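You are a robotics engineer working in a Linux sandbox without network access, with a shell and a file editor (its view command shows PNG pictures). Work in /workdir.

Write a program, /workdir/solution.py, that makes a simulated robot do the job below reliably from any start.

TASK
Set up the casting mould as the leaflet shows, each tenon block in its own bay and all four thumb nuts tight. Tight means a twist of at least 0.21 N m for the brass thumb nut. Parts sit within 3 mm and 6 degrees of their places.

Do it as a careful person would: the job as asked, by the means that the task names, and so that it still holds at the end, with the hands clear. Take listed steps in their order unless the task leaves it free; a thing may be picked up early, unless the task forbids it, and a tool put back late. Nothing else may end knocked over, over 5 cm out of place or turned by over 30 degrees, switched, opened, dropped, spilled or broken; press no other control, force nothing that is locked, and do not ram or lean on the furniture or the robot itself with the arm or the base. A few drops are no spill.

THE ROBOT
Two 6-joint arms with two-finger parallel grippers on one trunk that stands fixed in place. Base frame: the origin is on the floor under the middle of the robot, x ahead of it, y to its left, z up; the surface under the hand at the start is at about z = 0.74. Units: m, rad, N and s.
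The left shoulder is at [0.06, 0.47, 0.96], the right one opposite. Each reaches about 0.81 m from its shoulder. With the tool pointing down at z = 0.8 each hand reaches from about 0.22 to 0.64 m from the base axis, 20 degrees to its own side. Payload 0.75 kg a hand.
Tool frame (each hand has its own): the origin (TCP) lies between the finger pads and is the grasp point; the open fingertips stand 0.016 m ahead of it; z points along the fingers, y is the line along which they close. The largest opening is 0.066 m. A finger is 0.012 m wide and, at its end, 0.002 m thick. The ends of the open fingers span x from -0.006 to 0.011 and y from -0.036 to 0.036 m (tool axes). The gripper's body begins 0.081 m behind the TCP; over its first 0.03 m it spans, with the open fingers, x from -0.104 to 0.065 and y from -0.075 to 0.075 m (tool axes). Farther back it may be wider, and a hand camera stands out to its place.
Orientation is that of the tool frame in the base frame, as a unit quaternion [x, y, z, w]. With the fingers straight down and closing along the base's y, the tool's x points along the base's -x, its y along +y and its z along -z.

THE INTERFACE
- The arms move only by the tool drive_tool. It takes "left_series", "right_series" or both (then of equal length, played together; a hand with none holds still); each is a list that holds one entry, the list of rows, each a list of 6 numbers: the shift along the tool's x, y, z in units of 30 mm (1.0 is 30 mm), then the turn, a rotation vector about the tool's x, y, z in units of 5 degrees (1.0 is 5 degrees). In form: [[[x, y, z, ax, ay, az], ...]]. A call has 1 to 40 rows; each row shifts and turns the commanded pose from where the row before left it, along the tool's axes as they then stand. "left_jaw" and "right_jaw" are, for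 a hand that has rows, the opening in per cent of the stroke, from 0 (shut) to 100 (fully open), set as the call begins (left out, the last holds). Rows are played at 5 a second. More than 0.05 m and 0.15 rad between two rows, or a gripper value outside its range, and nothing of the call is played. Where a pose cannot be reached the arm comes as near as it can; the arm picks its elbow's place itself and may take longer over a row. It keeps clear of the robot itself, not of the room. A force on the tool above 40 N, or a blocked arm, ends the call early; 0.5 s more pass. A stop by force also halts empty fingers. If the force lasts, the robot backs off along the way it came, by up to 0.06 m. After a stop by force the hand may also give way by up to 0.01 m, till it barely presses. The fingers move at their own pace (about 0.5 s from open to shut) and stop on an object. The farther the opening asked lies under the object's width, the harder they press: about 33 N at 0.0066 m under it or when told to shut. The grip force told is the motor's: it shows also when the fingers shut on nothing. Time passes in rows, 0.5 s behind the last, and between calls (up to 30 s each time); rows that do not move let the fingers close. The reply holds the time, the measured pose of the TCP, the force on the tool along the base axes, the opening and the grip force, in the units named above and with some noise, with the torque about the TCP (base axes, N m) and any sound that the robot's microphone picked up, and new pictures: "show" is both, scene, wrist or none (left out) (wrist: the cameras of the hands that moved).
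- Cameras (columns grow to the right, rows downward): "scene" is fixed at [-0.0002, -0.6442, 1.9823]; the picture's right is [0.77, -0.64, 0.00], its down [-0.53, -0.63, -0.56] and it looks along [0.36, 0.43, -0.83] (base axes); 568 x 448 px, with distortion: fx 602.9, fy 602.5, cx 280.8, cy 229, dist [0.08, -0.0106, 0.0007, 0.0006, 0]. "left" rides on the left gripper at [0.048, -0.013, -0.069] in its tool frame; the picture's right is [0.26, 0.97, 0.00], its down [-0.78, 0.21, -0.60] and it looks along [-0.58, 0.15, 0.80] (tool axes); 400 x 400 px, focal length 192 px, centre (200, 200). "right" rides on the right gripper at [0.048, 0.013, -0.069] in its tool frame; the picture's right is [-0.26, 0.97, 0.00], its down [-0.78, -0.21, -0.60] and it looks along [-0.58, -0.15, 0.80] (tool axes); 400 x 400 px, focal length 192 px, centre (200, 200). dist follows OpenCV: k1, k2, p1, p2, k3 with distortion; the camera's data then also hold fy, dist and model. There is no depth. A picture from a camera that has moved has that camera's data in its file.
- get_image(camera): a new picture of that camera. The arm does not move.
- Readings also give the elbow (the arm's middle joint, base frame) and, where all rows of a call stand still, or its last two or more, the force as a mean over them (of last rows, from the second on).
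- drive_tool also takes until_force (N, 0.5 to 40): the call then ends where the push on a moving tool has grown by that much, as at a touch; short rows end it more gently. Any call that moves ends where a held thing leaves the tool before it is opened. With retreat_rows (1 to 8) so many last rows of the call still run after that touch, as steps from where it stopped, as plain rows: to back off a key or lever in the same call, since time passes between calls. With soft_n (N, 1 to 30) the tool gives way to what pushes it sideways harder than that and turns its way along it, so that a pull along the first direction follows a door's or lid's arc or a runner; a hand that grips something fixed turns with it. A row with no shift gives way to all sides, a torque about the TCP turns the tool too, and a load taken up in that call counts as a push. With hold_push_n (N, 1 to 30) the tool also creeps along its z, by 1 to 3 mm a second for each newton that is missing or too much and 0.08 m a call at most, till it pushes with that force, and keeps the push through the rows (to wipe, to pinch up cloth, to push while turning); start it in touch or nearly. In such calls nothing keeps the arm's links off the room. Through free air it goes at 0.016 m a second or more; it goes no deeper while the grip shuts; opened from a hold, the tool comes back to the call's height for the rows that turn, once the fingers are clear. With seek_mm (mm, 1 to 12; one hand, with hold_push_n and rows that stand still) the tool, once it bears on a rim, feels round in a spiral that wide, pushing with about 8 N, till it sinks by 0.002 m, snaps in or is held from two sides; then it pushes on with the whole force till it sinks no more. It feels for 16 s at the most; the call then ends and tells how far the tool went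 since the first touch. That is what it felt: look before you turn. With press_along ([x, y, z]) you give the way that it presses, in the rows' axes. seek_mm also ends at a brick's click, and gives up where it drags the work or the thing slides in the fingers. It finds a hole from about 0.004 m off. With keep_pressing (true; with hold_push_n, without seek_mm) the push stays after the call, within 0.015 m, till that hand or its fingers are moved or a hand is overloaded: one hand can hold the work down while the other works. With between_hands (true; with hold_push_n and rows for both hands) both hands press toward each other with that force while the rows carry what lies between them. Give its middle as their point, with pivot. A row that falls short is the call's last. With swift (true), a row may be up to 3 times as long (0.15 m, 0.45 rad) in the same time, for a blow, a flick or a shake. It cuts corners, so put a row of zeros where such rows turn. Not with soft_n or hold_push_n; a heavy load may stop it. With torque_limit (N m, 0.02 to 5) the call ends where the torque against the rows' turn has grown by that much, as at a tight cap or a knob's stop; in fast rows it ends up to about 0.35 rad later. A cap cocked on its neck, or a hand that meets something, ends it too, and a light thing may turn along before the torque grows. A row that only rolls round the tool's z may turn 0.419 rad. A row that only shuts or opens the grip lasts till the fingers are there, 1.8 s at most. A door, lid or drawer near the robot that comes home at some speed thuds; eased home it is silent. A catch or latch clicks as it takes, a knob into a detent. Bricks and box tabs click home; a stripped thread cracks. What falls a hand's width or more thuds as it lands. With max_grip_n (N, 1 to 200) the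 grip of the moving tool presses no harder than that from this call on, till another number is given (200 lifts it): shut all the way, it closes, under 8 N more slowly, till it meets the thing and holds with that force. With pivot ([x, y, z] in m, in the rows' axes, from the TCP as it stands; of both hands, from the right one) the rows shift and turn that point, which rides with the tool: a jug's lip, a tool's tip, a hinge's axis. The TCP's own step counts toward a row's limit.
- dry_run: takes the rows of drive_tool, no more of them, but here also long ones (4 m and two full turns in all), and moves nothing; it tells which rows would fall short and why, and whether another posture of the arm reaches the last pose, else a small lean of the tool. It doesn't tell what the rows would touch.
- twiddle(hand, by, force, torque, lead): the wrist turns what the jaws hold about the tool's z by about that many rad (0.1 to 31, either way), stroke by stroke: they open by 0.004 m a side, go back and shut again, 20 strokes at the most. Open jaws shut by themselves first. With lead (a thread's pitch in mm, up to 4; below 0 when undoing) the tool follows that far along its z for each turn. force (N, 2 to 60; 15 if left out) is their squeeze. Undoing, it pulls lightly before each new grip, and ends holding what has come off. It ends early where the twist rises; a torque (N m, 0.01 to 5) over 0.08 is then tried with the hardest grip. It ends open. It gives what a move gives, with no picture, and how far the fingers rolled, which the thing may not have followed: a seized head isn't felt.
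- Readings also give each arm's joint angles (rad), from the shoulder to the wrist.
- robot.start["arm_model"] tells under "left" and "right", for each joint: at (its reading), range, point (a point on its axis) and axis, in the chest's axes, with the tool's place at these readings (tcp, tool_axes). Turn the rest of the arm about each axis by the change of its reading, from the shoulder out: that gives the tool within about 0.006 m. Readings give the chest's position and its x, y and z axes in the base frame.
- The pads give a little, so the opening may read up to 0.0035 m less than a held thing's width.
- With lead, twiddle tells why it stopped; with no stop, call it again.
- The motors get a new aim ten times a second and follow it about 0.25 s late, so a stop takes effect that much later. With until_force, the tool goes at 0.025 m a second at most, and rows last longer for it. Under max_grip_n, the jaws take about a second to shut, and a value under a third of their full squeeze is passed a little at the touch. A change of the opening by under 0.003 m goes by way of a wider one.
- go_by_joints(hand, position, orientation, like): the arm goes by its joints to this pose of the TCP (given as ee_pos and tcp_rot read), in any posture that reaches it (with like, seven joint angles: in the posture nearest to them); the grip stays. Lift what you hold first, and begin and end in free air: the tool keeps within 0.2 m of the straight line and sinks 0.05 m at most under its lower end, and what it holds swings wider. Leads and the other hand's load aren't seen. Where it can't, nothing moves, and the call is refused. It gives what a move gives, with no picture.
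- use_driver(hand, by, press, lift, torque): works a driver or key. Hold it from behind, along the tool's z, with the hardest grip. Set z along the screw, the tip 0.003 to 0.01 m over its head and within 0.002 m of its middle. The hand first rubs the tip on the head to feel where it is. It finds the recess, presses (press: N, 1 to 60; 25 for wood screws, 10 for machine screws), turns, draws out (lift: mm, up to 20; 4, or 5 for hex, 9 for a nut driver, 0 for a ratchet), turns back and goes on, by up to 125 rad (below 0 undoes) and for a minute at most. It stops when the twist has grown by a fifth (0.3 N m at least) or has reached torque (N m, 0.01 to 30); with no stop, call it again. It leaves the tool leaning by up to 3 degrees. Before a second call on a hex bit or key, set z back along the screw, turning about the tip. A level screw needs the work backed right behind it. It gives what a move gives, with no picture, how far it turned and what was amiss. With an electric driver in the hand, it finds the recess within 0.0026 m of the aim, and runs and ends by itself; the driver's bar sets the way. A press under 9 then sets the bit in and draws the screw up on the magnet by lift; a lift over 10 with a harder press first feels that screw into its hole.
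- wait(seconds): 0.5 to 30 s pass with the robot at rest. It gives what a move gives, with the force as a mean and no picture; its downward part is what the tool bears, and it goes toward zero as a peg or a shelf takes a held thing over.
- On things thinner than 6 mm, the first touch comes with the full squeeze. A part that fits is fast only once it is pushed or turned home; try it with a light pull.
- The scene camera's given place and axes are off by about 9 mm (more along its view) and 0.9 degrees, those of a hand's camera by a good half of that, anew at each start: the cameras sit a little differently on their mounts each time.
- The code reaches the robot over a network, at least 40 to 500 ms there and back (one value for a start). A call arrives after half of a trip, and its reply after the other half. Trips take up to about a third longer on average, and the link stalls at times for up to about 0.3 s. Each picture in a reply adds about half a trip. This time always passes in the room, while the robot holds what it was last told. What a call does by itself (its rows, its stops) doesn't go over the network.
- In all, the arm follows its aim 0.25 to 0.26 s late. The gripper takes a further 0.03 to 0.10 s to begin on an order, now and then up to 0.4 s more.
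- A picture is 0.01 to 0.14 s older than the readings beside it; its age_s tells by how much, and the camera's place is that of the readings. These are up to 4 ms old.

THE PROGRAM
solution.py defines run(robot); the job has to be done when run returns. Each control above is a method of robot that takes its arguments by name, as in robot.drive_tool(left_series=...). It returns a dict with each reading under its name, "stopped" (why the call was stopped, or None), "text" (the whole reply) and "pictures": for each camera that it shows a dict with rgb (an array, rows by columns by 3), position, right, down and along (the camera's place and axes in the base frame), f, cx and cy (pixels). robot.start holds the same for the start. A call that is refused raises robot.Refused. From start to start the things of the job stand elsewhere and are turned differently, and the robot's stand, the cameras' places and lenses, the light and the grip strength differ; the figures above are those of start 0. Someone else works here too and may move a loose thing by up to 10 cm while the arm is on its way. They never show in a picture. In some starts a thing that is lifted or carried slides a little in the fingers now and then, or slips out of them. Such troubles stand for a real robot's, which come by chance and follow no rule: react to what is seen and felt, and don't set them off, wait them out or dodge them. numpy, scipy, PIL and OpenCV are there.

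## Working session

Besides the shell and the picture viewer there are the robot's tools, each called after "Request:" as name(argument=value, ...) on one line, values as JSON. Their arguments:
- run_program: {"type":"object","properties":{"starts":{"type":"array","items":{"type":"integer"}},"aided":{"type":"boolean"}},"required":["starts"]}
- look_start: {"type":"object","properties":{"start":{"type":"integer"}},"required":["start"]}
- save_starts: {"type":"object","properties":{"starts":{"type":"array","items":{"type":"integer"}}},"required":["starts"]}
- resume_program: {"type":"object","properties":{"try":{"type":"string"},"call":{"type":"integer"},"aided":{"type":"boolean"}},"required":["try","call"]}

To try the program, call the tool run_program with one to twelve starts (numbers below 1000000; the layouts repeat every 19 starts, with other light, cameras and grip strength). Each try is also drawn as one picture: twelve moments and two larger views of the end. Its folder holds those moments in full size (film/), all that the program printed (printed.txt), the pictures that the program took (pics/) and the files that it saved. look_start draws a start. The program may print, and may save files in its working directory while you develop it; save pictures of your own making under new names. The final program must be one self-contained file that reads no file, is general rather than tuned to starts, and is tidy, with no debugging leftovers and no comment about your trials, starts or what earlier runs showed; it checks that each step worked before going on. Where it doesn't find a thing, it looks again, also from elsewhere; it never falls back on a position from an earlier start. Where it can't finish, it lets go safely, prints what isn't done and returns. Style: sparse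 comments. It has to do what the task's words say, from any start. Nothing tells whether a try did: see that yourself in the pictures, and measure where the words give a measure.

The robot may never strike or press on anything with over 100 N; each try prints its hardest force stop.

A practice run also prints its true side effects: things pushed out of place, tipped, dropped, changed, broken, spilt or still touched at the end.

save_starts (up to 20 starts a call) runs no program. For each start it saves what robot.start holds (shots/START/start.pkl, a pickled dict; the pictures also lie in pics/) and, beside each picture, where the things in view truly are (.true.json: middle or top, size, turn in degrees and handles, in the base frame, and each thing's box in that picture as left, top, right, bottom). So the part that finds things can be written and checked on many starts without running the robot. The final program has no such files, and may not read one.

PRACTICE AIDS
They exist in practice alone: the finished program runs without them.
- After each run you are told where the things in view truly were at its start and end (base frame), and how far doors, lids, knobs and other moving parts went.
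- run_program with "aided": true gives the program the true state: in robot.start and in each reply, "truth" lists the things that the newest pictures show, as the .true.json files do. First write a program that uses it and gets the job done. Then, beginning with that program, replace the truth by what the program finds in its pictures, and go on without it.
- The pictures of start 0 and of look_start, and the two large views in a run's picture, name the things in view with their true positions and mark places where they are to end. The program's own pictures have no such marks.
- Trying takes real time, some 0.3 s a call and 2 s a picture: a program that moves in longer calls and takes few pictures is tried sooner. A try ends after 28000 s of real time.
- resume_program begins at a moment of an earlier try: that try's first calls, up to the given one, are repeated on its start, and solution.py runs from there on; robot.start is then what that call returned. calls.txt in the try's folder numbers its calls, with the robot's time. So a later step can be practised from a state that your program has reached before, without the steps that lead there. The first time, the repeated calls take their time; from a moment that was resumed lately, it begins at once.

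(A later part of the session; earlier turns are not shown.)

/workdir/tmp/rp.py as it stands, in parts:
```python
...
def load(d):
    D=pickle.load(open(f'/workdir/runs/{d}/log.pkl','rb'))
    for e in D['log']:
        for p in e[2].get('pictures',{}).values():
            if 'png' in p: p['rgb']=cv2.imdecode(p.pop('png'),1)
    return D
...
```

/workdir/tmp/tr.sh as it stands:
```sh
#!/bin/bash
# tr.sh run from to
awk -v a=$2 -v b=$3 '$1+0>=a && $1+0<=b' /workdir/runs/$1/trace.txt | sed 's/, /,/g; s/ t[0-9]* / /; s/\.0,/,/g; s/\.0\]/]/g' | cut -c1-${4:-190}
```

Request:
resume_program(try="030_start39", call=842, aided=true)

```text
start 39: the program ran to its end; ended at 2315 s after 139 calls; force stops 0; side effects: none; picture: runs/032_start39/film.png
truly, at the start (base frame, m): red tenon block middle [0.307, -0.15, 0.756], turned -5.0 degrees; green tenon block middle [0.391, -0.24, 0.768], turned 58.0 degrees; blue tenon block middle [0.521, -0.268, 0.768], turned -22.0 degrees; yellow end wall middle [0.581, 0.277, 0.775], turned -90.0 degrees; yellow end wall middle [0.628, 0.277, 0.775], turned -90.0 degrees; white bay wall middle [0.397, 0.277, 0.773], turned -90.0 degrees; white bay wall middle [0.442, 0.277, 0.773], turned -90.0 degrees; white bay wall middle [0.487, 0.277, 0.773], turned -90.0 degrees; white bay wall middle [0.532, 0.277, 0.773], turned -90.0 degrees; aluminium clamp bar middle [0.51, -0.127, 0.768], turned -90.0 degrees; aluminium clamp bar middle [0.51, -0.183, 0.768], turned -90.0 degrees; thick red washer middle [0.409, -0.327, 0.756], turned -58.0 degrees; thick red washer middle [0.497, -0.409, 0.744], turned 18.0 degrees; thick red washer middle [0.466, -0.333, 0.756], turned 65.0 degrees; thick red washer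 middle [0.425, -0.438, 0.744], turned -112.0 degrees; brass thumb nut middle [0.343, -0.377, 0.748], turned -104.0 degrees
truly, at the end (base frame, m): red tenon block middle [0.446, 0.071, 0.785], turned 90.0 degrees; green tenon block middle [0.493, 0.072, 0.785], turned -89.0 degrees; blue tenon block middle [0.538, 0.073, 0.785], turned 91.0 degrees; yellow end wall middle [0.42, 0.182, 0.76], turned 174.0 degrees; yellow end wall middle [0.491, 0.109, 0.792], turned 1.0 degrees; white bay wall middle [0.516, 0.026, 0.795], turned 92.0 degrees; white bay wall middle [0.563, 0.023, 0.795], turned -89.0 degrees; white bay wall middle [0.425, 0.018, 0.795], turned -90.0 degrees; white bay wall middle [0.474, 0.019, 0.795], turned -86.0 degrees; aluminium clamp bar middle [0.52, -0.151, 0.768], turned -90.0 degrees; aluminium clamp bar middle [0.493, -0.016, 0.822], turned -89.0 degrees; thick red washer middle [0.24, 0.089, 0.744], turned 98.0 degrees; thick red washer middle [0.589, -0.014, 0.832], turned 101.0 degrees; thick red washer middle [0.588, 0.07, 0.783], turned -54.0 degrees; thick red washer middle [0.397, -0.018, 0.832], turned 2.0 degrees; brass thumb nut middle [0.397, -0.018, 0.845], turned -51.0 degrees
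T the thumb nut is not where it seemed to be
T the fingers did not get down round the thumb nut
T the thumb nut is not where it seemed to be
T no thumb nut is found within reach
EXC AttributeError("'NoneType' object has no attribute 'T' and no __dict__ for setting new attributes")
seated 18 stages [1, 1, 1, 0] troubles 4 cpu 104
```

```bash
cd /workdir; cat runs/032_start39/printed.txt | cut -c1-260
```

```text
T the thumb nut is not where it seemed to be
T the fingers did not get down round the thumb nut
T the thumb nut is not where it seemed to be
T no thumb nut is found within reach
EXC AttributeError("'NoneType' object has no attribute 'T' and no __dict__ for setting new attributes")
seated 18 stages [1, 1, 1, 0] troubles 4 cpu 104
```

```bash
cd /workdir && tmp/tr.sh 032_start39 0 200 170 | head -70; head -3 runs/032_start39/calls.txt; wc -l runs/032_start39/calls.txt
```

```text
3  look#0 cam [0.56] dr [0.1] pl [-0.8,2,2.2]
3 search thumb nut
5  look#1 cam [0.46] dr [0.2] pl [0.9,1.1,1.9]
7  look#2 cam [0.43] dr [0.2] pl [-0.2,1.5,2.2]
7  searched [([-189,44,-4],0,0.51)]
7 SNAP thumb nut at (-96,-42) mm on the plate
7 plan thumb nut [-189,44,-4] tilt0 right c0.1 lean10 [0,0,2] direct
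10  look#3 cam [0.5] dr [0.3] pl [-0.1,2.1,2.2]
10  confirm True fit0.39 [-0.4,-1.9,-0.4][-0.1,-0,-0]
14  land [8.5,1.4,0.6]
18  look#4 cam [0.48] dr [0.3] pl [-0.1,2.1,2.2] held[0.54,0.56,0.59][0.61,0.63,0.66] [0.5,-0.2,3.1][-0.2,0.9,0] at [-189.7,41.5,34] w28.6
18  taken [-0,-0.2,3.9][-0.1,0.7,0.2]
18 insert thumb nut at (-96,-42) mm on the plate
20  watch 2 [-192,166,154]
22  look#5 cam [0.47,0.44] dr [1,0.1] pl [0.3,1.2,2.4] held[0.42,0.4,0.42][0.48,0.46,0.48] [-0,0,0.3][0.2,-0.1,-0] at [-90.4,-45.1,123.8] w28.4
22   sunk [-15.8,-15.8,-15.9,-15.8]
24  land [5.6,0.6]
25   peck 1 [-1.1,-1.6,-5.6][0.5,-0.4,-0.2]
27  look#7 cam [0.46,0.44] dr [0.7,0.3] pl [0.1,1.8,2.5] held[0.41,0.43,0.44][0.47,0.5,0.51] [-0.1,-0.1,0.3][-0.1,0,0] at [-95.2,-45.2,102] w28.4
27   sunk [6.1,6,6,5.9]
30  look#9 cam [0.46,0.44] dr [0.4,0.3] pl [-0,1.9,2.4] held[0.43,0.43,0.43][0.49,0.49,0.49] [-0.1,-0.1,0.2][0,0,-0] at [-93.4,-43.7,98.5] w28.4
30   in [9.5,9.5,9.5,9.5]
35  look#11 cam [0.51,0.42] dr [0.8,0.4] pl [0.1,1.6,2.4]
35  NOT SEATED thumb nut at (-96,-42) mm on the plate [0.13,0.48,0.47][0.13,0.52,0.51] [0.4,0.3,-13.1][-1.2,3.1,-0] fit0.48
35 SNAP thumb nut at (-96,-42) mm on the plate
35 plan thumb nut [-94,-44,87] tilt3 right c0.1 lean7 [-0,0,2] direct
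37  look#13 cam [0.5] dr [0.1] pl [-0.5,1.8,2.2]
37  confirm True fit0.51 [0.6,1.9,0.6][22.8,-22.4,-0.8]
37 search thumb nut
39  look#14 cam [0.43] dr [0.1] pl [0.2,2,2.1]
41  look#15 cam [0.4] dr [0.2] pl [-0.2,0.9,2.1]
41  searched [([-143,171,-4],0,0.17)]
41 plan thumb nut [-143,171,-4] tilt0 left c0.2 lean15 [0,-0,2] direct
43  look#16 cam [0.41] dr [0.3] pl [-0.2,0.9,2.1]
43  confirm False fit0.13 [-0.3,-8.9,2.9][34.9,-17.4,0]
43 search thumb nut
45  look#17 cam [0.42] dr [0.1] pl [0.3,2,2.1]
47  look#18 cam [0.42] dr [0.1] pl [0,0.8,2.1]
47  searched [([-141,173,-1],39,0.19)]
47 plan thumb nut [-141,173,-1] tilt39 left c0.4 lean21 [-0,-0,2] direct
50  look#19 cam [0.43] dr [0.3] pl [-0.7,1.4,2.1]
50  confirm False fit0.04 [55.9,-3.4,9][1.8,39,0]
50 search thumb nut
52  look#20 cam [0.44] dr [0.2] pl [0.3,1.8,2]
54  look#21 cam [0.4] dr [0.2] pl [-0,1,2.2]
54  searched [([-142,170,-4],0,0.18)]
54 plan thumb nut [-142,170,-4] tilt0 left c0.3 lean15 [-0,-0,2] direct
56  look#22 cam [0.43] dr [0.3] pl [-0,1,2.2]
56  confirm False fit0.14 [1,-9,2.9][24.8,-30.1,0]
56 search thumb nut
58  look#23 cam [0.43] dr [0.2] pl [0.2,1.6,2]
60  look#24 cam [0.4] dr [0.2] pl [0,0.5,2.2]
60  searched [([-143,170,-4],0,0.16)]
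60 plan thumb nut [-143,170,-4] tilt0 left c0.2 lean15 [0,-0,2] direct
62  look#25 cam [0.41] dr [0.3] pl [0,0.5,2.2]
62  confirm False fit0.14 [1.5,-11.3,3][-0.6,-39,0]
62 TROUBLE the thumb nut is not where it seemed to be
62 recover
64  look#26 cam [0.51] dr [0.2] pl [-1.2,0.1,2]
67  look#27 cam [0.44] dr [0.2] pl [-0.6,1.8,2.1]
67 SNAP thumb nut at (-96,-42) mm on the plate
67 plan thumb nut [-121,19,18] tilt49 left c0.4 lean42 [-0,-0,2] direct
69  look#28 cam [0.5] dr [0.4] pl [1,1.5,2]
69  confirm False fit0.40 [0,0,0][0,0,0]
69 plan thumb nut [-88,61,34] tilt34 left c18.4 lean52 [-0,-4,4] stop
71  look#29 cam [0.46] dr [0.1] pl [-0.3,2.5,2.1]
71  confirm True fit0.32 [1,0.4,0.2][-1.7,2.6,-0.3]
75  land [9.1,3.2,0.8]
77 TROUBLE the fingers did not get down round the thumb nut
77 recover
1 2.0 s go_by_joints
2 3.7 s go_by_joints
3 4.0 s get_image
981 runs/032_start39/calls.txt
```

View /workdir/runs/032_start39/film.png

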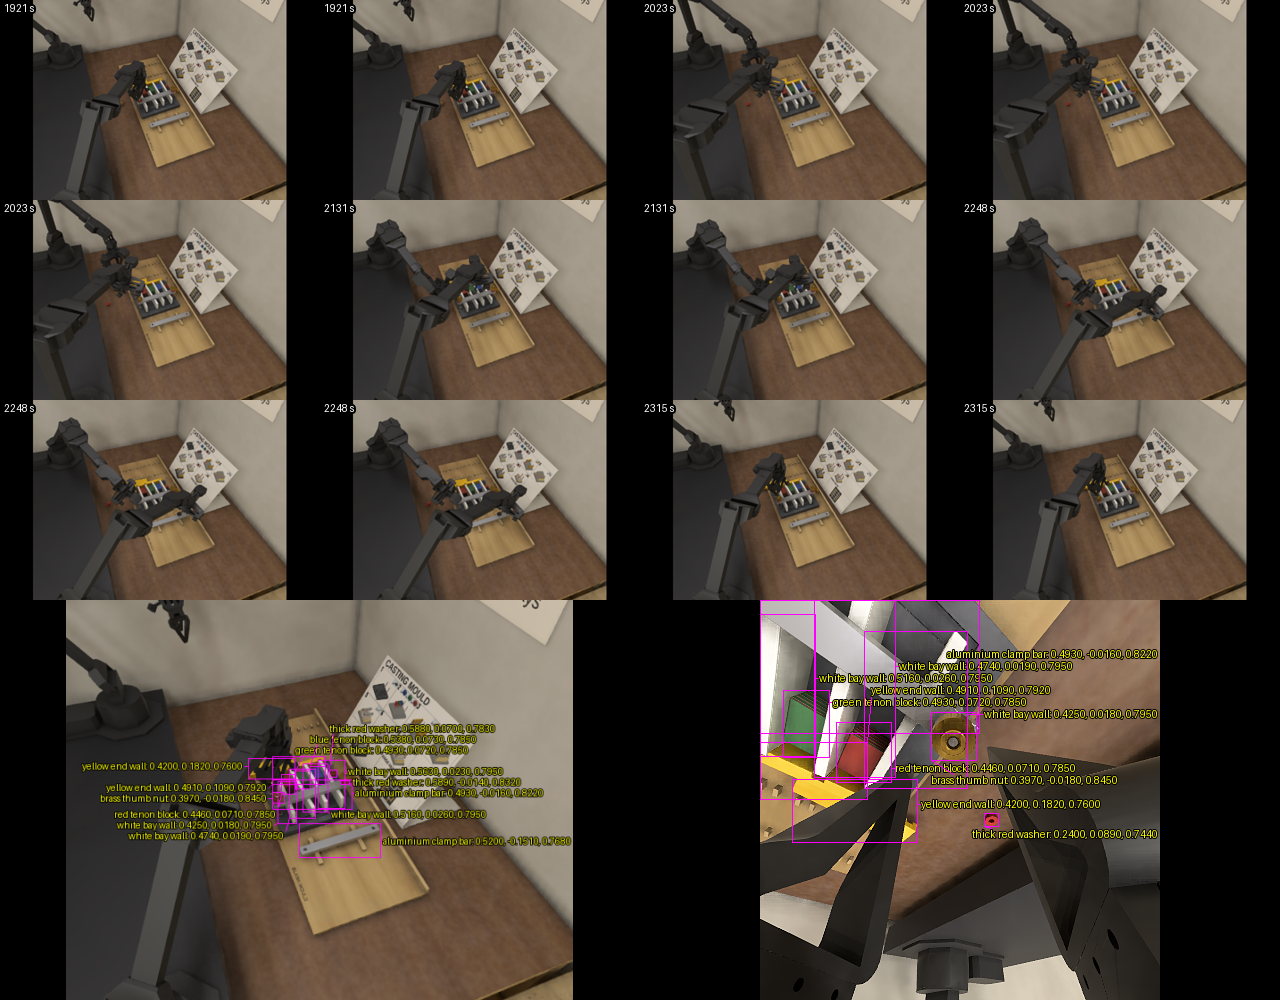

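```bash
cd /workdir && cat > tmp/nt.py <<'E'
import pickle,sys
L=pickle.load(open(f'/workdir/runs/{sys.argv[1]}/log.pkl','rb'))['log'];last=None
for i in range(int(sys.argv[2]),int(sys.argv[3])):
    n,k,c=L[i][:3]
    T=[(t['centre'],t['yaw'],t['tilt']) for t in c.get('truth',[]) if sys.argv[4] in t['name']]
    x=[l for l in c['text'].split('\n') if not l.startswith(('left','right','time','chest'))] if n!='get_image' else []
    if T!=last or x: print(i+1,n[:5],T,x)
    last=T
E
python3 tmp/nt.py 032_start39 17 40 nut; grep -n "nut at (96, -42)" runs/030_start35/trace.txt | grep -E "SEATED|insert" | cut -c1-150
```

```text
18 get_i [([0.306, 0.063, 0.79], -37.0, 180)] []
19 drive [([0.405, -0.021, 0.884], -50.0, 179)] []
20 drive [([0.404, -0.022, 0.881], -50.0, 179)] []
22 get_i [([0.404, -0.023, 0.881], -50.0, 179), ([0.592, -0.015, 0.846], -44.0, 0)] []
23 drive [([0.406, -0.022, 0.863], -50.0, 179), ([0.592, -0.015, 0.846], -44.0, 0)] []
24 drive [([0.401, -0.021, 0.868], -50.0, 179), ([0.592, -0.015, 0.846], -44.0, 0)] []
25 drive [([0.399, -0.023, 0.859], -51.0, 178), ([0.592, -0.015, 0.846], -44.0, 0)] []
28 drive [([0.401, -0.022, 0.856], -51.0, 179), ([0.592, -0.015, 0.846], -44.0, 0)] []
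31 drive [([0.4, -0.022, 0.856], -51.0, 179), ([0.592, -0.015, 0.846], -44.0, 0)] []
32 drive [([0.4, -0.022, 0.845], -51.0, 180), ([0.592, -0.015, 0.846], -44.0, 0)] []
34 get_i [([0.4, -0.022, 0.845], -51.0, 180)] []
37 get_i [([0.4, -0.022, 0.845], -51.0, 180), ([0.592, -0.015, 0.846], -44.0, 0)] []
39 get_i [([0.4, -0.022, 0.845], -51.0, 180)] []
457:684 t1480 insert thumb nut at (96, -42) mm on the plate
474:713 t1531  NOT SEATED thumb nut at (96, -42) mm on the plate [0.38, 0.54][0.41, 0.58] [2.1, 1.5, -2.4][1.3, 1.9, -0.0] fit0.54
482:725 t1552 insert thumb nut at (96, -42) mm on the plate
493:743 t1578  NOT SEATED thumb nut at (96, -42) mm on the plate [0.45, 0.58][0.47, 0.61] [0.2, -1.8, -2.5][1.5, 1.9, 0.0] fit0.58
501:753 t1594 insert thumb nut at (96, -42) mm on the plate
523:789 t1650  NOT SEATED thumb nut at (96, -42) mm on the plate [0.45, 0.57][0.48, 0.61] [1.6, 1.0, -2.1][0.9, 2.3, -0.0] fit0.57
531:799 t1667 insert thumb nut at (96, -42) mm on the plate
548:827 t1708  NOT SEATED thumb nut at (96, -42) mm on the plate [0.44, 0.59][0.47, 0.62] [1.8, 1.0, -2.0][0.6, 2.0, -0.0] fit0.59
569:860 t1772 insert thumb nut at (96, -42) mm on the plate
586:889 t1821  NOT SEATED thumb nut at (96, -42) mm on the plate [0.36, 0.52][0.42, 0.59] [1.6, 1.1, -2.3][1.1, 2.1, -0.0] fit0.52
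594:900 t1841 insert thumb nut at (96, -42) mm on the plate
611:928 t1882  SEATED thumb nut at (96, -42) mm on the plate [0.53, 0.57][0.56, 0.6] 
```

```bash
cd /workdir && python3 tmp/nt.py 030_start35 700 728 nut | cut -c1-200; tmp/tr.sh 030_start35 700 716 200; python3 tmp/nt.py 030_start35 920 932 nut | cut -c1-200;  tmp/tr.sh 030_start35 920 935 200; sed -n '/def is_seated/,/^    def [a-z_]*(/p' src/e_world.py
```

```text
701 drive [([0.598, -0.017, 0.864], -70.0, 0)] []
702 drive [([0.598, -0.017, 0.865], -70.0, 0)] []
703 drive [([0.595, -0.019, 0.86], -70.0, 1)] []
706 drive [([0.598, -0.016, 0.857], -70.0, 1)] []
707 get_i [([0.598, -0.016, 0.856], -70.0, 1)] []
710 drive [([0.599, -0.016, 0.852], -70.0, 0)] []
724 drive [([0.599, -0.017, 0.909], -71.0, 2)] []
725 get_i [([0.599, -0.017, 0.91], -71.0, 2)] []
726 drive [([0.598, -0.02, 0.881], -71.0, 2)] []
727 drive [([0.598, -0.02, 0.88], -71.0, 2)] []
700  look#207 cam [0.52,0.48] dr [1.2,1.5] pl [3.8,2.5,0.1] held[0.51,0.51,0.51][0.49,0.49,0.49] [0.3,0,-0.5][-0,0.1,0] at [99.4,-38.3,115.6] w28.5
702  land [1.4,0.6]
703   peck 2 [-1.4,-1.8,-2.4][0.8,-0.6,-0.2]
705  look#209 cam [0.51,0.5] dr [1.1,1.5] pl [3.8,2.5,0.1] held[0.52,0.52,0.51][0.5,0.5,0.49] [-0,0,0.1][0,-0.1,-0] at [98.7,-40.6,105.8] w28.5
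705   sunk [2.3,2.3,2.1,2.1]
708  look#211 cam [0.52,0.51] dr [1.3,1.5] pl [3.8,2.5,0.1] held[0.49,0.49,0.49][0.48,0.48,0.48] [-0.2,0,0.2][0,-0,-0] at [102,-38,102.4] w28.5
708   in [5.8,5.7,5.6,5.5]
713  look#213 cam [0.56,0.51] dr [1.1,1.6] pl [3.8,2.5,0.1]
713  NOT SEATED thumb nut at (96,-42) mm on the plate [0.38,0.54][0.41,0.58] [2.1,1.5,-2.4][1.3,1.9,-0] fit0.54
713 SNAP thumb nut at (96,-42) mm on the plate
713 plan thumb nut [102,-38,98] tilt2 right c1.3 lean44 [-0,-0,2] direct
715  look#215 cam [0.59] dr [1] pl [3.8,2.5,0.1]
715  confirm True fit0.53 [0.1,0.1,0.1][0.1,-0.2,-0]
921 drive [([0.311, -0.095, 0.748], 13.0, 0)] ['stops so far: 1, the hardest at 40 N']
924 drive [([0.311, -0.095, 0.748], 13.0, 0)] ['stops so far: 1, the hardest at 40 N']
925 drive [([0.311, -0.095, 0.748], 13.0, 0)] ['stops so far: 1, the hardest at 40 N']
926 drive [([0.311, -0.095, 0.748], 13.0, 0)] ['stops so far: 1, the hardest at 40 N']
929 drive [([0.311, -0.095, 0.748], 13.0, 0)] ['stops so far: 1, the hardest at 40 N']
930 drive [([0.311, -0.095, 0.748], 13.0, 0)] ['stops so far: 1, the hardest at 40 N']
932 drive [([0.311, -0.095, 0.748], 13.0, 0)] ['stops so far: 1, the hardest at 40 N']
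920  look#292 cam [0.52,0.53] dr [0.7,1.2] pl [-5.9,-6.9,-6.1] held[0.56,0.56,0.55][0.54,0.54,0.53] [-0,-0.1,-0][-0,-0.3,0] at [86,-59.2,104.9] w28.3
920   sunk [3.2,3.2,3,3]
923  look#294 cam [0.53,0.53] dr [0.9,1.2] pl [-5.9,-6.9,-6.1] held[0.54,0.53,0.54][0.53,0.52,0.53] [0.1,-0.1,0.2][-0.2,1.3,0.1] at [87.1,-59.1,98.5] w28.3
923   in [9.5,9.4,9.7,9.5]
928  look#296 cam [0.56,0.54] dr [1.4,1.1] pl [-5.7,-5.8,-5.9]
928  SEATED thumb nut at (96,-42) mm on the plate [0.53,0.57][0.56,0.6] 
928 SNAP run thumb nut at (96,-42) mm on the plate
928 NUT R /48 arc90
931  look#298 cam [0.58] dr [0.4] pl [-5.7,-5.8,-5.9]
931   gap 4.67 [0.6,-0.2]
935  land [2.9,3.7,1.2,2.1]
    def is_seated(self, part, seat, views):
        """Whether a part is in a seat, as it is unless the views show it elsewhere or not at all."""
        kind, believed, slant = part.kind, part.T, np.clip(0.1 / part.kind.half.max(), 1, 5)
        part.T = seat.T.copy()
        if sum(self.coverage(part, view)[1] for view in views) < 120:
            return True
        found = []
        for T, cov in ((seat.T, spread((0.7, 0.7, 0.2), 0.3 * slant)), (believed, spread(3, 2 * slant))):
            part.T = T.copy()
            found.append((locate_body(part, views, self.scene(), cov)[1], part.T))
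        part.T = found[0][1]
        shown = self.coverage_in(part, views) > 0.45
        if not shown or found[0][0] < 0.25:
            part.T = believed
            found.append((self.refit(part, views, thorough=True), part.T))
        merits = self.judge(part, views, *zip(*found))
        merits[0] += 0.08 if shown else -1
        part.fit, part.T = found[merits.argmax()]
        return shown and norm(apply(kind.nearest(part.T, seat.T), kind.rim) - apply(seat.T, kind.rim), axis=1).max() < 3 * MM

    def evidence_for(self, part, view):
```

```bash
cd /workdir && sed -n '/^class World/,$p' src/e_world.py
```

```text
class World:
    """What is known of the things on the table."""

    def __init__(self):
        self.parts = []

    def scene(self, *without):
        return [body for body in FURNITURE + self.parts if body not in without]

    def loose(self, kind):
        return [part for part in self.parts if part.kind is kind and part.seat is None]

    def find_leaflet(self, views):
        strip = np.array([(0, y, h) for y in range(-205, 206, 10) for h in (-12, 8, 20, 40)]) * MM @ LEAFLET_LEAN.T
        sign = np.tile([-1, 1, 1, 1], len(strip) // 4)
        seen = [(view, view.render(self.scene(LEAFLET, TABLE))[0]) for view in views]

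        def merit(x):
            points = strip @ turns_by(x[:, 2:] * UP).transpose(0, 2, 1) + (x * [1, 1, 0] - 7 * MM * UP)[:, None]
            total = 0
            for view, depth in seen:
                pixel = view.project(points)
                u, v = np.rint(pixel).astype(int).clip(0, view.size - 1).transpose(2, 0, 1)
                total += (view.hues['pale'][v, u] * sign * view.inside(pixel) * np.isinf(depth[v // 2, u // 2])).sum(1)
            return total

        x, _ = climb(merit, (0.2, 0.0, 0.0), np.array([0.015, 0.1, 3 * DEG]), 600, 7)
        LEAFLET.T = pose((*x[:2], -7 * MM), rot_z(x[2]))
        locate_body(LEAFLET, views, self.scene(), spread((5, 8, 1), (0.1, 0.5, 1.2)))

    def coverage(self, part, view):
        """The share of a part's visible outline that has its hue, and that outline's area."""
        hue = view.hues[part.kind.hue]
        points = apply(part.T, part.kind.skin)
        facing = ((part.kind.normals @ part.T[:3, :3].T) * (view.T[:3, 3] - points)).sum(1)
        z = (points - view.T[:3, 3]) @ view.T[:3, 2]
        pixel = view.project(points)
        seen = (facing > 0) & view.inside(pixel, 1) & (z > 0.02)
        if seen.any():
            seen[seen] = cast(self.scene(part) + view.hand, view.T[:3, 3], points[seen] - view.T[:3, 3])[0] > 0.99
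        if not seen.any():
            return 0.0, 0.0
        area = (part.kind.areas * facing * view.focus[0] ** 2 / z ** 3)[seen]
        x, y = np.rint(pixel[seen]).astype(int).T
        return np.average(hue[y, x] > 0, weights=area * (0.1 + np.abs(hue[y, x]))), area.sum()

    def coverage_in(self, part, views):
        share, area = np.array([self.coverage(part, view) for view in views]).T
        return share @ area / max(area.sum(), 1)

    def missing(self):
        return [kind for kind in KINDS if sum(part.kind is kind for part in self.parts) < kind.count]

    def check_racks(self, views):
        for kind, T in RACKED:
            self.parts.append(Part(kind, T.copy()))
        for part in self.parts[::-1]:
            part.fit, part.racked = locate_body(part, views, self.scene(), spread((1, 2, 0.2), (0.3, 0.3, 0.7)))[1], True
            if part.fit < 0.22 or self.coverage_in(part, views) < 0.4:
                self.parts.remove(part)

    def absorb(self, view, *spared):
        """Forget the parts that a view shows to be gone, and add those that it shows anew."""
        for part in [part for part in self.parts if part.seat is None and part not in spared]:
            share, area = self.coverage(part, view)
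            distance = norm(part.T[:3, 3] - view.T[:3, 3])
            if area > max(2 * part.kind.quarter * (view.focus[0] / distance) ** 2, 60) and distance < 0.45:
                if share < 0.2:
                    self.parts.remove(part)
                elif len(part.views) == 1:
                    self.refit(part, part.views + [view])
        self.discover(view, [kind for kind in KINDS if sum(part.kind is kind and (part.racked or bool(part.seat)) for part in self.parts) < kind.count])

    def discover(self, view, kinds):
        scene = self.scene()
        depth, owner = view.render(scene)
        hit = view.T[:3, 3] + view.rays(np.indices(depth.shape)[::-1].reshape(2, -1).T * 2 + 0.5) * depth.reshape(-1, 1).clip(0, 9)
        near = ((hit > [-0.3, -0.66, -0.02]) & (hit < [0.36, 0.5, 0.2])).all(1).reshape(depth.shape)
        barred = ~near | (owner >= len(scene)) | (owner == scene.index(LEAFLET))
        for hue in ('blue', 'green', 'red', 'pale', 'gold'):
            if hue not in [kind.hue for kind in kinds]:
                continue
            alike = [k for k, body in enumerate(scene) if body in STUD_BODIES
                     or isinstance(body, Part) and (body.kind.hue == hue or hue in ('pale', 'gold'))]
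            known = cv2.dilate((barred | np.isin(owner, alike)).astype(np.uint8), np.ones((3, 3))).repeat(2, 0).repeat(2, 1) > 0
            evidence = np.where(known, view.hues[hue].clip(max=0), view.hues[hue])
            count, labels, stats, centres = cv2.connectedComponentsWithStats(
                cv2.morphologyEx((evidence > 0.1).astype(np.uint8), cv2.MORPH_OPEN, np.ones((2, 2))))
            for k in sorted(range(1, count), key=lambda k: -stats[k, 4])[:10]:
                blob = np.argwhere((labels == k) & (evidence > 0))[:, ::-1]
                for _ in range(3):
                    part = self.explain(view, [kind for kind in kinds if kind.hue == hue], blob, evidence, depth) if len(blob) > 14 else None
                    if part is None:
                        break
                    hull = cv2.convexHull(np.rint(view.project(apply(part.T, part.kind.rim))).clip(-9999, 9999).astype(np.int32))
                    taken = cv2.dilate(cv2.fillConvexPoly(np.zeros(evidence.shape, np.uint8), hull, 1), np.ones((5, 5))) > 0
                    evidence[taken] = evidence[taken].clip(max=0)
                    blob = blob[evidence[blob[:, 1], blob[:, 0]] > 0]

    def explain(self, view, kinds, blob, evidence, depth):
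        """Add the resting part that best covers a blob of unexplained pixels, if any does."""
        middle = blob[norm(blob - blob.mean(0), axis=1).argmin()]
        ray, distance = view.rays(middle)[0], depth[middle[1] // 2, middle[0] // 2]
        foot, scale = view.T[:3, 3] + ray * distance, (view.focus[0] / distance) ** 2
        kinds = [kind for kind in kinds if len(blob) > 0.8 * kind.quarter * scale]
        if not kinds:
            return None
        ground, seen, found = Ground(self.scene(), foot), [(view, cv2.GaussianBlur(evidence, (0, 0), 0.8), depth)], []
        for kind in kinds:
            for R in kind.rests:
                T = best_resting(kind, R, foot + ray * kind.depth(R) / ray[2], ground, seen)
                score, area = overlaps(kind, T[None], seen)[:, 0]
                if score > max(0.3 * area, 10) and area > 1.2 * kind.quarter * scale:
                    found.append((score * (1 if R is kind.rests[0] else 0.85), kind, T))
        if not found:
            return None
        _, kind, T = max(found, key=lambda entry: entry[0])
        part, before = Part(kind, T), self.parts
        rivals = self.crossing(part)
        if any(rival.seat or rival.kind.quarter > kind.quarter for rival in rivals):
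            return None
        self.parts = [other for other in before if other not in rivals] + [part]
        if self.refit(part, [view]) < max([0.15] + [0.8 * rival.fit for rival in rivals if rival.kind is kind]):
            self.parts = before
            return None
        return part

    def crossing(self, part):
        """The other parts that would share a part's space."""
        return [other for other in self.parts if other is not part and any(
            clearance(apply(a.T, a.kind.skin * 0.6), [b]) < 0 for a, b in ((part, other), (other, part)))]

    def review(self, views, parts=None):
        """Fit each loose part to the views that show it best, and drop the doubtful and the surplus ones."""
        for part in parts or [part for part in self.parts if part.seat is None and not part.racked]:
            share, area = np.array([self.coverage(part, view) for view in views]).T
            best = [views[k] for k in np.argsort(-area)[:4] if area[k] > 0.08 * area.max()]
            if not best or self.refit(part, best, thorough=True) < 0.15 or self.coverage_in(part, views) < 0.4:
                self.parts.remove(part)
        self.prune()

    def prune(self):
        for part in sorted(self.parts, key=lambda part: part.fit):
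            surplus = sum(other.kind is part.kind for other in self.parts) > part.kind.count
            if part.seat is None and not part.racked and (surplus or self.crossing(part)):
                self.parts.remove(part)

    def refit(self, part, views, thorough=False):
        """Sharpen a loose part's pose in some views. Gives the support that its edges find."""
        kind, scene, start = part.kind, self.scene(), part.T
        part.views, part.racked = views, False
        ground, slant, results = Ground(self.scene(part), start[:3, 3]), np.clip(0.2 / kind.half.max(), 2, 15), []

        def is_level(T):
            return np.ptp(ground(T[:3, 3] + (kind.rim @ T[:3, :3].T) * np.linspace(0.3, 1, 4)[:, None, None])) < 2 * MM

        def settle(T):
            part.T = lying_flat(kind, T, ground)
            fit = locate_body(part, views, scene, spread((3, 3, 0.3), (0.2, 0.2, slant)))[1]
            results.append((fit, 0.06 * is_level(part.T) + 0.03 * (part.T[2, 2] > 0.9), part.T))
            return fit * is_level(part.T)

        def polish(T):
            part.T = T
            fit = locate_body(part, views, scene, spread(2, slant * 0.4))[1]
            results.append((fit, -0.25 * is_level(part.T), part.T))

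        if settle(start) < 0.45 or thorough:
            seen = [(view, *self.evidence_for(part, view)) for view in views]
            rested = [best_resting(kind, R, start[:3, 3], ground, seen) for R in kind.rests]
            order = np.argsort(-overlaps(kind, np.array(rested), seen)[0])
            for T in rested + [rested[0] @ pose(R=rot_z(np.pi / (1 + (kind in BLOCKS))))] * (kind in BLOCKS + [END_WALL]):
                settle(T)
            if not all(map(is_level, [start, rested[0]])) or max(result[0] for result in results) < 0.3:
                polish(start)
                for T in (start, rested[0], rested[order[0] or order[1]]):
                    polish(best_leaning(kind, T, slant * DEG, ground, seen))
            scores = overlaps(kind, np.array([T for *_, T in results]), seen)[0]
            results = [(fit, bonus + score / max(scores.max(), 1), T) for (fit, bonus, T), score in zip(results, scores)]
        part.fit, _, T = max(results, key=lambda result: result[0] + result[1])
        part.T = kind.upright(T)
        if kind in BLOCKS and abs(T[2, 0]) < 0.7:
            top = max((kind.upright(T @ pose(R=rot_x(a))) for a in (0, np.pi / 2)), key=lambda face: face[2, 2])
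            part.T = top @ pose(R=rot_x(np.pi / 2 * (self.stripes(top, part.views) > 0.06)))
        return part.fit

    def confirm(self, part, view):
        """Refit a loose part with a close view. Gives whether it is still about there."""
        share, area = self.coverage(part, view)
        if area < 150:
            return True
        if share > 0.65:
            if part.racked:
                locate_body(part, [view], self.scene(), spread((1, 1, 0.2), (0.3, 0.3, 0.7)))
            else:
                self.refit(part, [view] + part.views[:2])
            if self.support(part, view) > 0.3 and self.coverage(part, view)[0] > 0.7:
                return True
        if share > 0.2 and self.refit(part, [view], thorough=True) > 0.2 and self.coverage(part, view)[0] > 0.6:
            return True
        self.parts.remove(part)
        return False

    def support(self, body, view):
        """How well a body's edges lie on those of a picture, from 0 to 1."""
        edges = Edges(view, [body], self.scene(body) + [body] + view.hand, 3.0).search(3)
        fit = (edges.score * np.exp(-0.5 * (edges.offset / edges.slack / 0.8) ** 2)).max(1, initial=0)
        return float(np.average(fit, weights=edges.weight)) if len(fit) else 0.0

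    def judge(self, part, views, fits, poses):
        """Merits of some poses of a part, from the support of their edges and the hue within their outlines."""
        score, area = np.zeros((2, len(poses)))
        for view in views:
            evidence, depth = self.evidence_for(part, view)
            for k, T in enumerate(poses):
                shown = view.render([Body(part.shape, T)])[0] < depth
                score[k], area[k] = score[k] + evidence[::2, ::2][shown].sum(), area[k] + shown.sum()
        return fits + score / max(area.mean(), 30) * (0.1 if part.kind.hue in ('pale', 'gold') else 0.5)

    def is_seated(self, part, seat, views):
        """Whether a part is in a seat, as it is unless the views show it elsewhere or not at all."""
        kind, believed, slant = part.kind, part.T, np.clip(0.1 / part.kind.half.max(), 1, 5)
        part.T = seat.T.copy()
        if sum(self.coverage(part, view)[1] for view in views) < 120:
            return True
        found = []
        for T, cov in ((seat.T, spread((0.7, 0.7, 0.2), 0.3 * slant)), (believed, spread(3, 2 * slant))):
            part.T = T.copy()
            found.append((locate_body(part, views, self.scene(), cov)[1], part.T))
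        part.T = found[0][1]
        shown = self.coverage_in(part, views) > 0.45
        if not shown or found[0][0] < 0.25:
            part.T = believed
            found.append((self.refit(part, views, thorough=True), part.T))
        merits = self.judge(part, views, *zip(*found))
        merits[0] += 0.08 if shown else -1
        part.fit, part.T = found[merits.argmax()]
        return shown and norm(apply(kind.nearest(part.T, seat.T), kind.rim) - apply(seat.T, kind.rim), axis=1).max() < 3 * MM

    def evidence_for(self, part, view):
        """A view's evidence for a part, less what other parts account for, and the depth of what may hide it."""
        scene = self.scene(part, TABLE)
        depth, owner = view.render(scene)
        hue = view.hues[part.kind.hue]
        alike = [k for k, body in enumerate(scene) if body is LEAFLET or body in self.parts and body.kind.hue == part.kind.hue]
        known = np.isin(owner, alike).repeat(2, 0).repeat(2, 1)
        return cv2.GaussianBlur(np.where(known, hue.clip(max=0), hue), (0, 0), 0.8), depth

    @staticmethod
    def stripes(T, views):
        """Contrast of the plies across a block's upper face. They show on its sides, not on its top."""
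        grid = np.dstack([*np.meshgrid(np.linspace(-15, 15, 9), np.linspace(-11, 11, 33), indexing='ij'), np.full((9, 33), 16)])
        points, found = apply(T, grid * MM), [0.0]
        for view in views:
            to_face, pixels = points.reshape(-1, 3) - view.T[:3, 3], view.project(points)
            if view.inside(pixels).all() and norm(pixels[4, 0] - pixels[4, -1]) > 12:
                if (cast(view.hand, view.T[:3, 3], to_face)[0] > 1).all():
                    profile = np.median(np.log(view.colours(pixels) + 12).mean(2), 0)
                    ticks = np.arange(len(profile))
                    found.append((profile - np.polyval(np.polyfit(ticks, profile, 4), ticks)).std())
        return np.median(found[1:] or found)
```

```bash
cd /workdir && sed -n '/^class Edges/,$p' src/c_vision.py; grep -n "def locate_camera" -A48 src/e_world.py | head -70
```

```text
class Edges:
    """Visible model edge points of some bodies, and the picture's edges found across each of them."""

    def __init__(self, view, bodies, scene, pitch=5.0):
        parts = [outline(body, view, pitch) for body in bodies]
        rows = np.vstack(parts)
        index = np.repeat(np.arange(len(parts)), [len(p) for p in parts])
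        eye = view.T[:3, 3]
        pixel = view.project(rows[:, :3])
        along = view.project(rows[:, :3] + 1e-4 * rows[:, 3:6]) - pixel
        depth = (rows[:, :3] - eye) @ view.T[:3, 2]
        seen = view.inside(pixel) & (depth > 0.015) & (norm(along, axis=1) > 1.5e-5 * view.focus[0] / np.abs(depth))
        rows, index, pixel, along, depth = rows[seen], index[seen], pixel[seen], unit(along[seen]), depth[seen]
        across = along @ [[0, 1], [-1, 0]]
        count = len(rows)
        offsets = np.array([-0.05, 0.05, -1.7, 1.7])[:, None, None]
        probes = view.rays(pixel + offsets * across) if count else np.zeros((0, 3))
        hit, stuff, normal, _ = cast(scene, eye, probes)
        hit, stuff, normal = hit.reshape(4, count), stuff.reshape(4, count), normal.reshape(4, count, 3)
        with np.errstate(invalid='ignore'):
            step = np.abs(hit[0] - hit[1]) > 2 * MM
        real = (stuff[0] != stuff[1]) | ((normal[0] * normal[1]).sum(1) < 0.8) | step | (rows[:, 7] > 0)
        seen = real & (hit[:2].min(0) > depth * 0.992 - 0.3 * MM)
        black = MATERIAL['black']
        own = (stuff[:2] == black).any(0) & (np.abs(hit[:2].min(0) - depth) < 2 * MM)
        seen &= own | ~(stuff[2:] == black).any(0)
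        shade = LOG_COLOUR[stuff[2:]] + np.log(0.62 + 0.38 * normal[2:, :, 2:].clip(-0.5, 1))
        expect = contrast_space(shade[1] - shade[0])
        recess = rows[:, 7] > 0
        inward = view.project(rows[:, :3] + 1e-4 * np.cross(UP, rows[:, 3:6])) - pixel
        expect[recess] = -0.12 * np.sign((inward * across).sum(1))[recess, None]
        expect[(stuff[2:] == 0).any(0)] = 0
        crowded = (stuff[:2] != stuff[2:]).any(0) | ((normal[:2] * normal[2:]).sum(2) < 0.5).any(0) & (stuff[:2] > 0).all(0)
        scale = view.focus[0] / depth[seen]
        self.view, self.grain = view, 1 + 2 * int(0.5 * bodies[0].shape.grain * scale.max(initial=0) + 0.25)
        self.slack = np.maximum(SLACK * scale, 1)[:, None]
        self.point, self.index, self.pixel = rows[seen, :3], index[seen], pixel[seen]
        self.along, self.across, self.expect = along[seen], across[seen], expect[seen]
        self.weight = (rows[:, 6] * np.where(crowded, 0.35, 1.0))[seen]
        steps = np.eye(3)[:, None] * 1e-5
        self.slope = ((view.project(self.point + steps) - self.pixel) * self.across).sum(2).T / 1e-5

    def jacobian(self, centre):
        """Pixels that each point moves across its edge for a nudge about `centre`."""
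        return np.hstack([self.slope, np.cross(self.point - centre, self.slope)])

    def search(self, reach, keep=6):
        s = np.arange(-reach - 2.5, reach + 2.6, 0.5)
        if not len(self.pixel):
            self.offset = self.score = np.zeros((0, keep))
            return self
        line = self.pixel[:, None] + s[:, None] * self.across[:, None]
        profile = sum(self.view.colours(line + t * self.along[:, None], self.grain) for t in (-1.2, 0, 1.2)) / 3
        change = norm(profile[:, 2:] - profile[:, :-2], axis=2)
        before, here, after = change[:, 2:-4], change[:, 3:-3], change[:, 4:-2]
        step = contrast_space(np.log(profile[:, 8:] + 12) - np.log(profile[:, :-8] + 12))
        size, wanted = norm(step, axis=2), norm(self.expect, axis=1)[:, None]
        cosine = (unit(step) * unit(self.expect)[:, None]).sum(2)
        trust = (wanted / 0.35).clip(0, 1)
        match = trust * ((cosine + 0.3) / 1.3).clip(0, 1) ** 2 + (1 - trust) * (0.5 + 0.4 * cosine * (wanted > 0.05))
        strong = size ** 2 / (size ** 2 + (0.06 + 0.3 * wanted) ** 2)
        peak = (here >= before) & (here > after) & (here > 2.0) & self.view.inside(line[:, 4:-4], 1)
        score = peak * match * strong
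        offset = s[4:-4] + 0.25 * (before - after) / np.minimum(before - 2 * here + after, -1e-6)
        best = np.argsort(-score, axis=1)[:, :keep]
        self.score = np.take_along_axis(score, best, 1)
        self.offset = np.where(self.score > 0, np.take_along_axis(offset, best, 1), 0)
        return self


def solve_edges(J, offset, score, weight, mean, cov, widely, starts=3):
    """The step that lays the model's edges on the picture's: step, information, mean support."""
    root = np.linalg.cholesky(cov)
    K = J @ root
    centre = np.linalg.solve(root, mean)
    size = np.sqrt(np.average((K ** 2).sum(1), weights=weight))

    def support(x, sigma):
        return score * np.exp(-0.5 * ((offset - (K @ x)[:, None]) / sigma) ** 2)

    guesses, blur = [np.zeros(len(mean))], min(size, 1.6)
    if size > 2.0 and widely:
        blur = max(1.5, size / 7)
        cells = np.arange(-48, 48.1, 0.75)
        table = (score[..., None] * np.exp(-0.5 * ((offset[..., None] - cells) / blur) ** 2)).max(1) * weight[:, None]
        some = np.arange(len(K))[::max(1, len(K) // 400)]
        swarm = centre + 1.2 * RANDOM.standard_normal((2500, len(mean)))
        for jitter in (0.35, 0.15, 0):
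            cell = ((swarm @ K[some].T + 48) / 0.75 + 0.5).astype(int).clip(0, len(cells) - 1)
            merit = table[some, cell].sum(1) / weight[some].sum() - 0.003 * ((swarm - centre) ** 2).sum(1)
            best = swarm[np.argsort(-merit)[:40]]
            swarm = np.vstack([best, np.repeat(best, 25, 0) + jitter * RANDOM.standard_normal((1000, len(mean)))])
        for x in best:
            if len(guesses) <= starts and all(np.std(K @ (x - g)) > 1.5 for g in guesses):
                guesses.append(x)
    results = []
    for x in guesses:
        for sigma in np.r_[np.geomspace(max(blur, 0.7), 0.55, 7), 0.55, 0.55]:
            share = support(x, sigma)
            share /= share.sum(1, keepdims=True) + 0.12
            w = weight * EDGE_WORTH / sigma ** 2
            info = (K.T * (w * share.sum(1))) @ K
            x = np.linalg.solve(info + np.eye(len(x)), K.T @ (w * (share * offset).sum(1)) + centre)
        fit = support(x, 0.8).max(1)
        results.append((np.average(fit, weights=weight) - 0.003 * ((x - centre) ** 2).sum(), x, info, fit))
    _, x, info, fit = max(results, key=lambda r: r[0])
    back = np.linalg.inv(root)
    return root @ x, back.T @ info @ back, fit


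def search_reach(J, cov):
    return float(np.clip(np.ceil(2.5 * np.sqrt(np.percentile(((J @ cov) * J).sum(1), 80))), 3, 45))


def locate_camera(view, scene, cov, play=1e-3):
    """Refine view.T against the tray and the plate, which may have slid by `play` mm. Gives information and support."""
    start, plate, level = view.T.copy(), PLATE.T.copy(), np.eye(6)[[0, 1, 5]]
    held = [inv(start) @ body.T for body in view.hand]
    now = cov = block_diag(cov, level @ spread(play, 0.4 * play) @ level.T)
    for attempt in range(5):
        edges = Edges(view, LANDMARKS, scene + view.hand)
        if len(edges.point) < 25:
            PLATE.T[:] = plate
            return np.zeros((6, 6)), 0.0
        on_plate = edges.index > 0
        J = np.hstack([-edges.jacobian(view.T[:3, 3]), edges.jacobian(PLATE.T[:3, 3]) @ level.T * on_plate[:, None]])
        edges.search(search_reach(J, now))
        back = np.r_[gap(view.T, start), level @ gap(PLATE.T, plate)]
        step, info, fit = solve_edges(J, edges.offset, edges.score, edges.weight, back, cov, attempt == 0)
        view.T, PLATE.T[:] = nudged(view.T, step[:6]), nudged(PLATE.T, step[6:] @ level)
        for body, grip in zip(view.hand, held):
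            body.T = view.T @ grip
        moved = np.std(J @ step)
        now = cov * min(1.0, (1.2 + 0.2 * moved) ** 2 / np.mean(((J @ cov) * J).sum(1)))
        if moved < 0.35:
            break
    if fit @ on_plate < 25:
        PLATE.T[:] = plate
    unsure = np.linalg.inv(info[6:, 6:] + np.linalg.inv(cov[6:, 6:]))
    return info[:6, :6] - info[:6, 6:] @ unsure @ info[6:, :6], float(np.average(fit, weights=edges.weight))


def locate_body(body, views, scene, cov):
    """Refine body.T against its edges in the views. Gives its covariance and the support."""
    start, now = body.T.copy(), cov
    for attempt in range(5):
        found = [Edges(view, [body], scene + view.hand, 3.0) for view in views]
        J = np.vstack([edges.jacobian(body.T[:3, 3]) for edges in found])
        if len(J) < 8:
            body.T = start
            return cov, 0.0
        reach = min(search_reach(J, now), 24)
        found = [edges.search(reach) for edges in found]
        offset, score, weight, slack = (np.concatenate([getattr(edges, name) for edges in found])
                                        for name in ('offset', 'score', 'weight', 'slack'))
        step, info, fit = solve_edges(J / slack, offset / slack, score, weight, gap(body.T, start), cov, attempt == 0)
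        body.T = nudged(body.T, step)
        moved = np.std(J @ step)
        now = cov * min(1.0, (1.2 + 0.2 * moved) ** 2 / np.mean(((J @ cov) * J).sum(1)))
        if moved < 0.3:
            break
    return np.linalg.inv(np.linalg.inv(cov) + info), float(np.average(fit, weights=weight))
```

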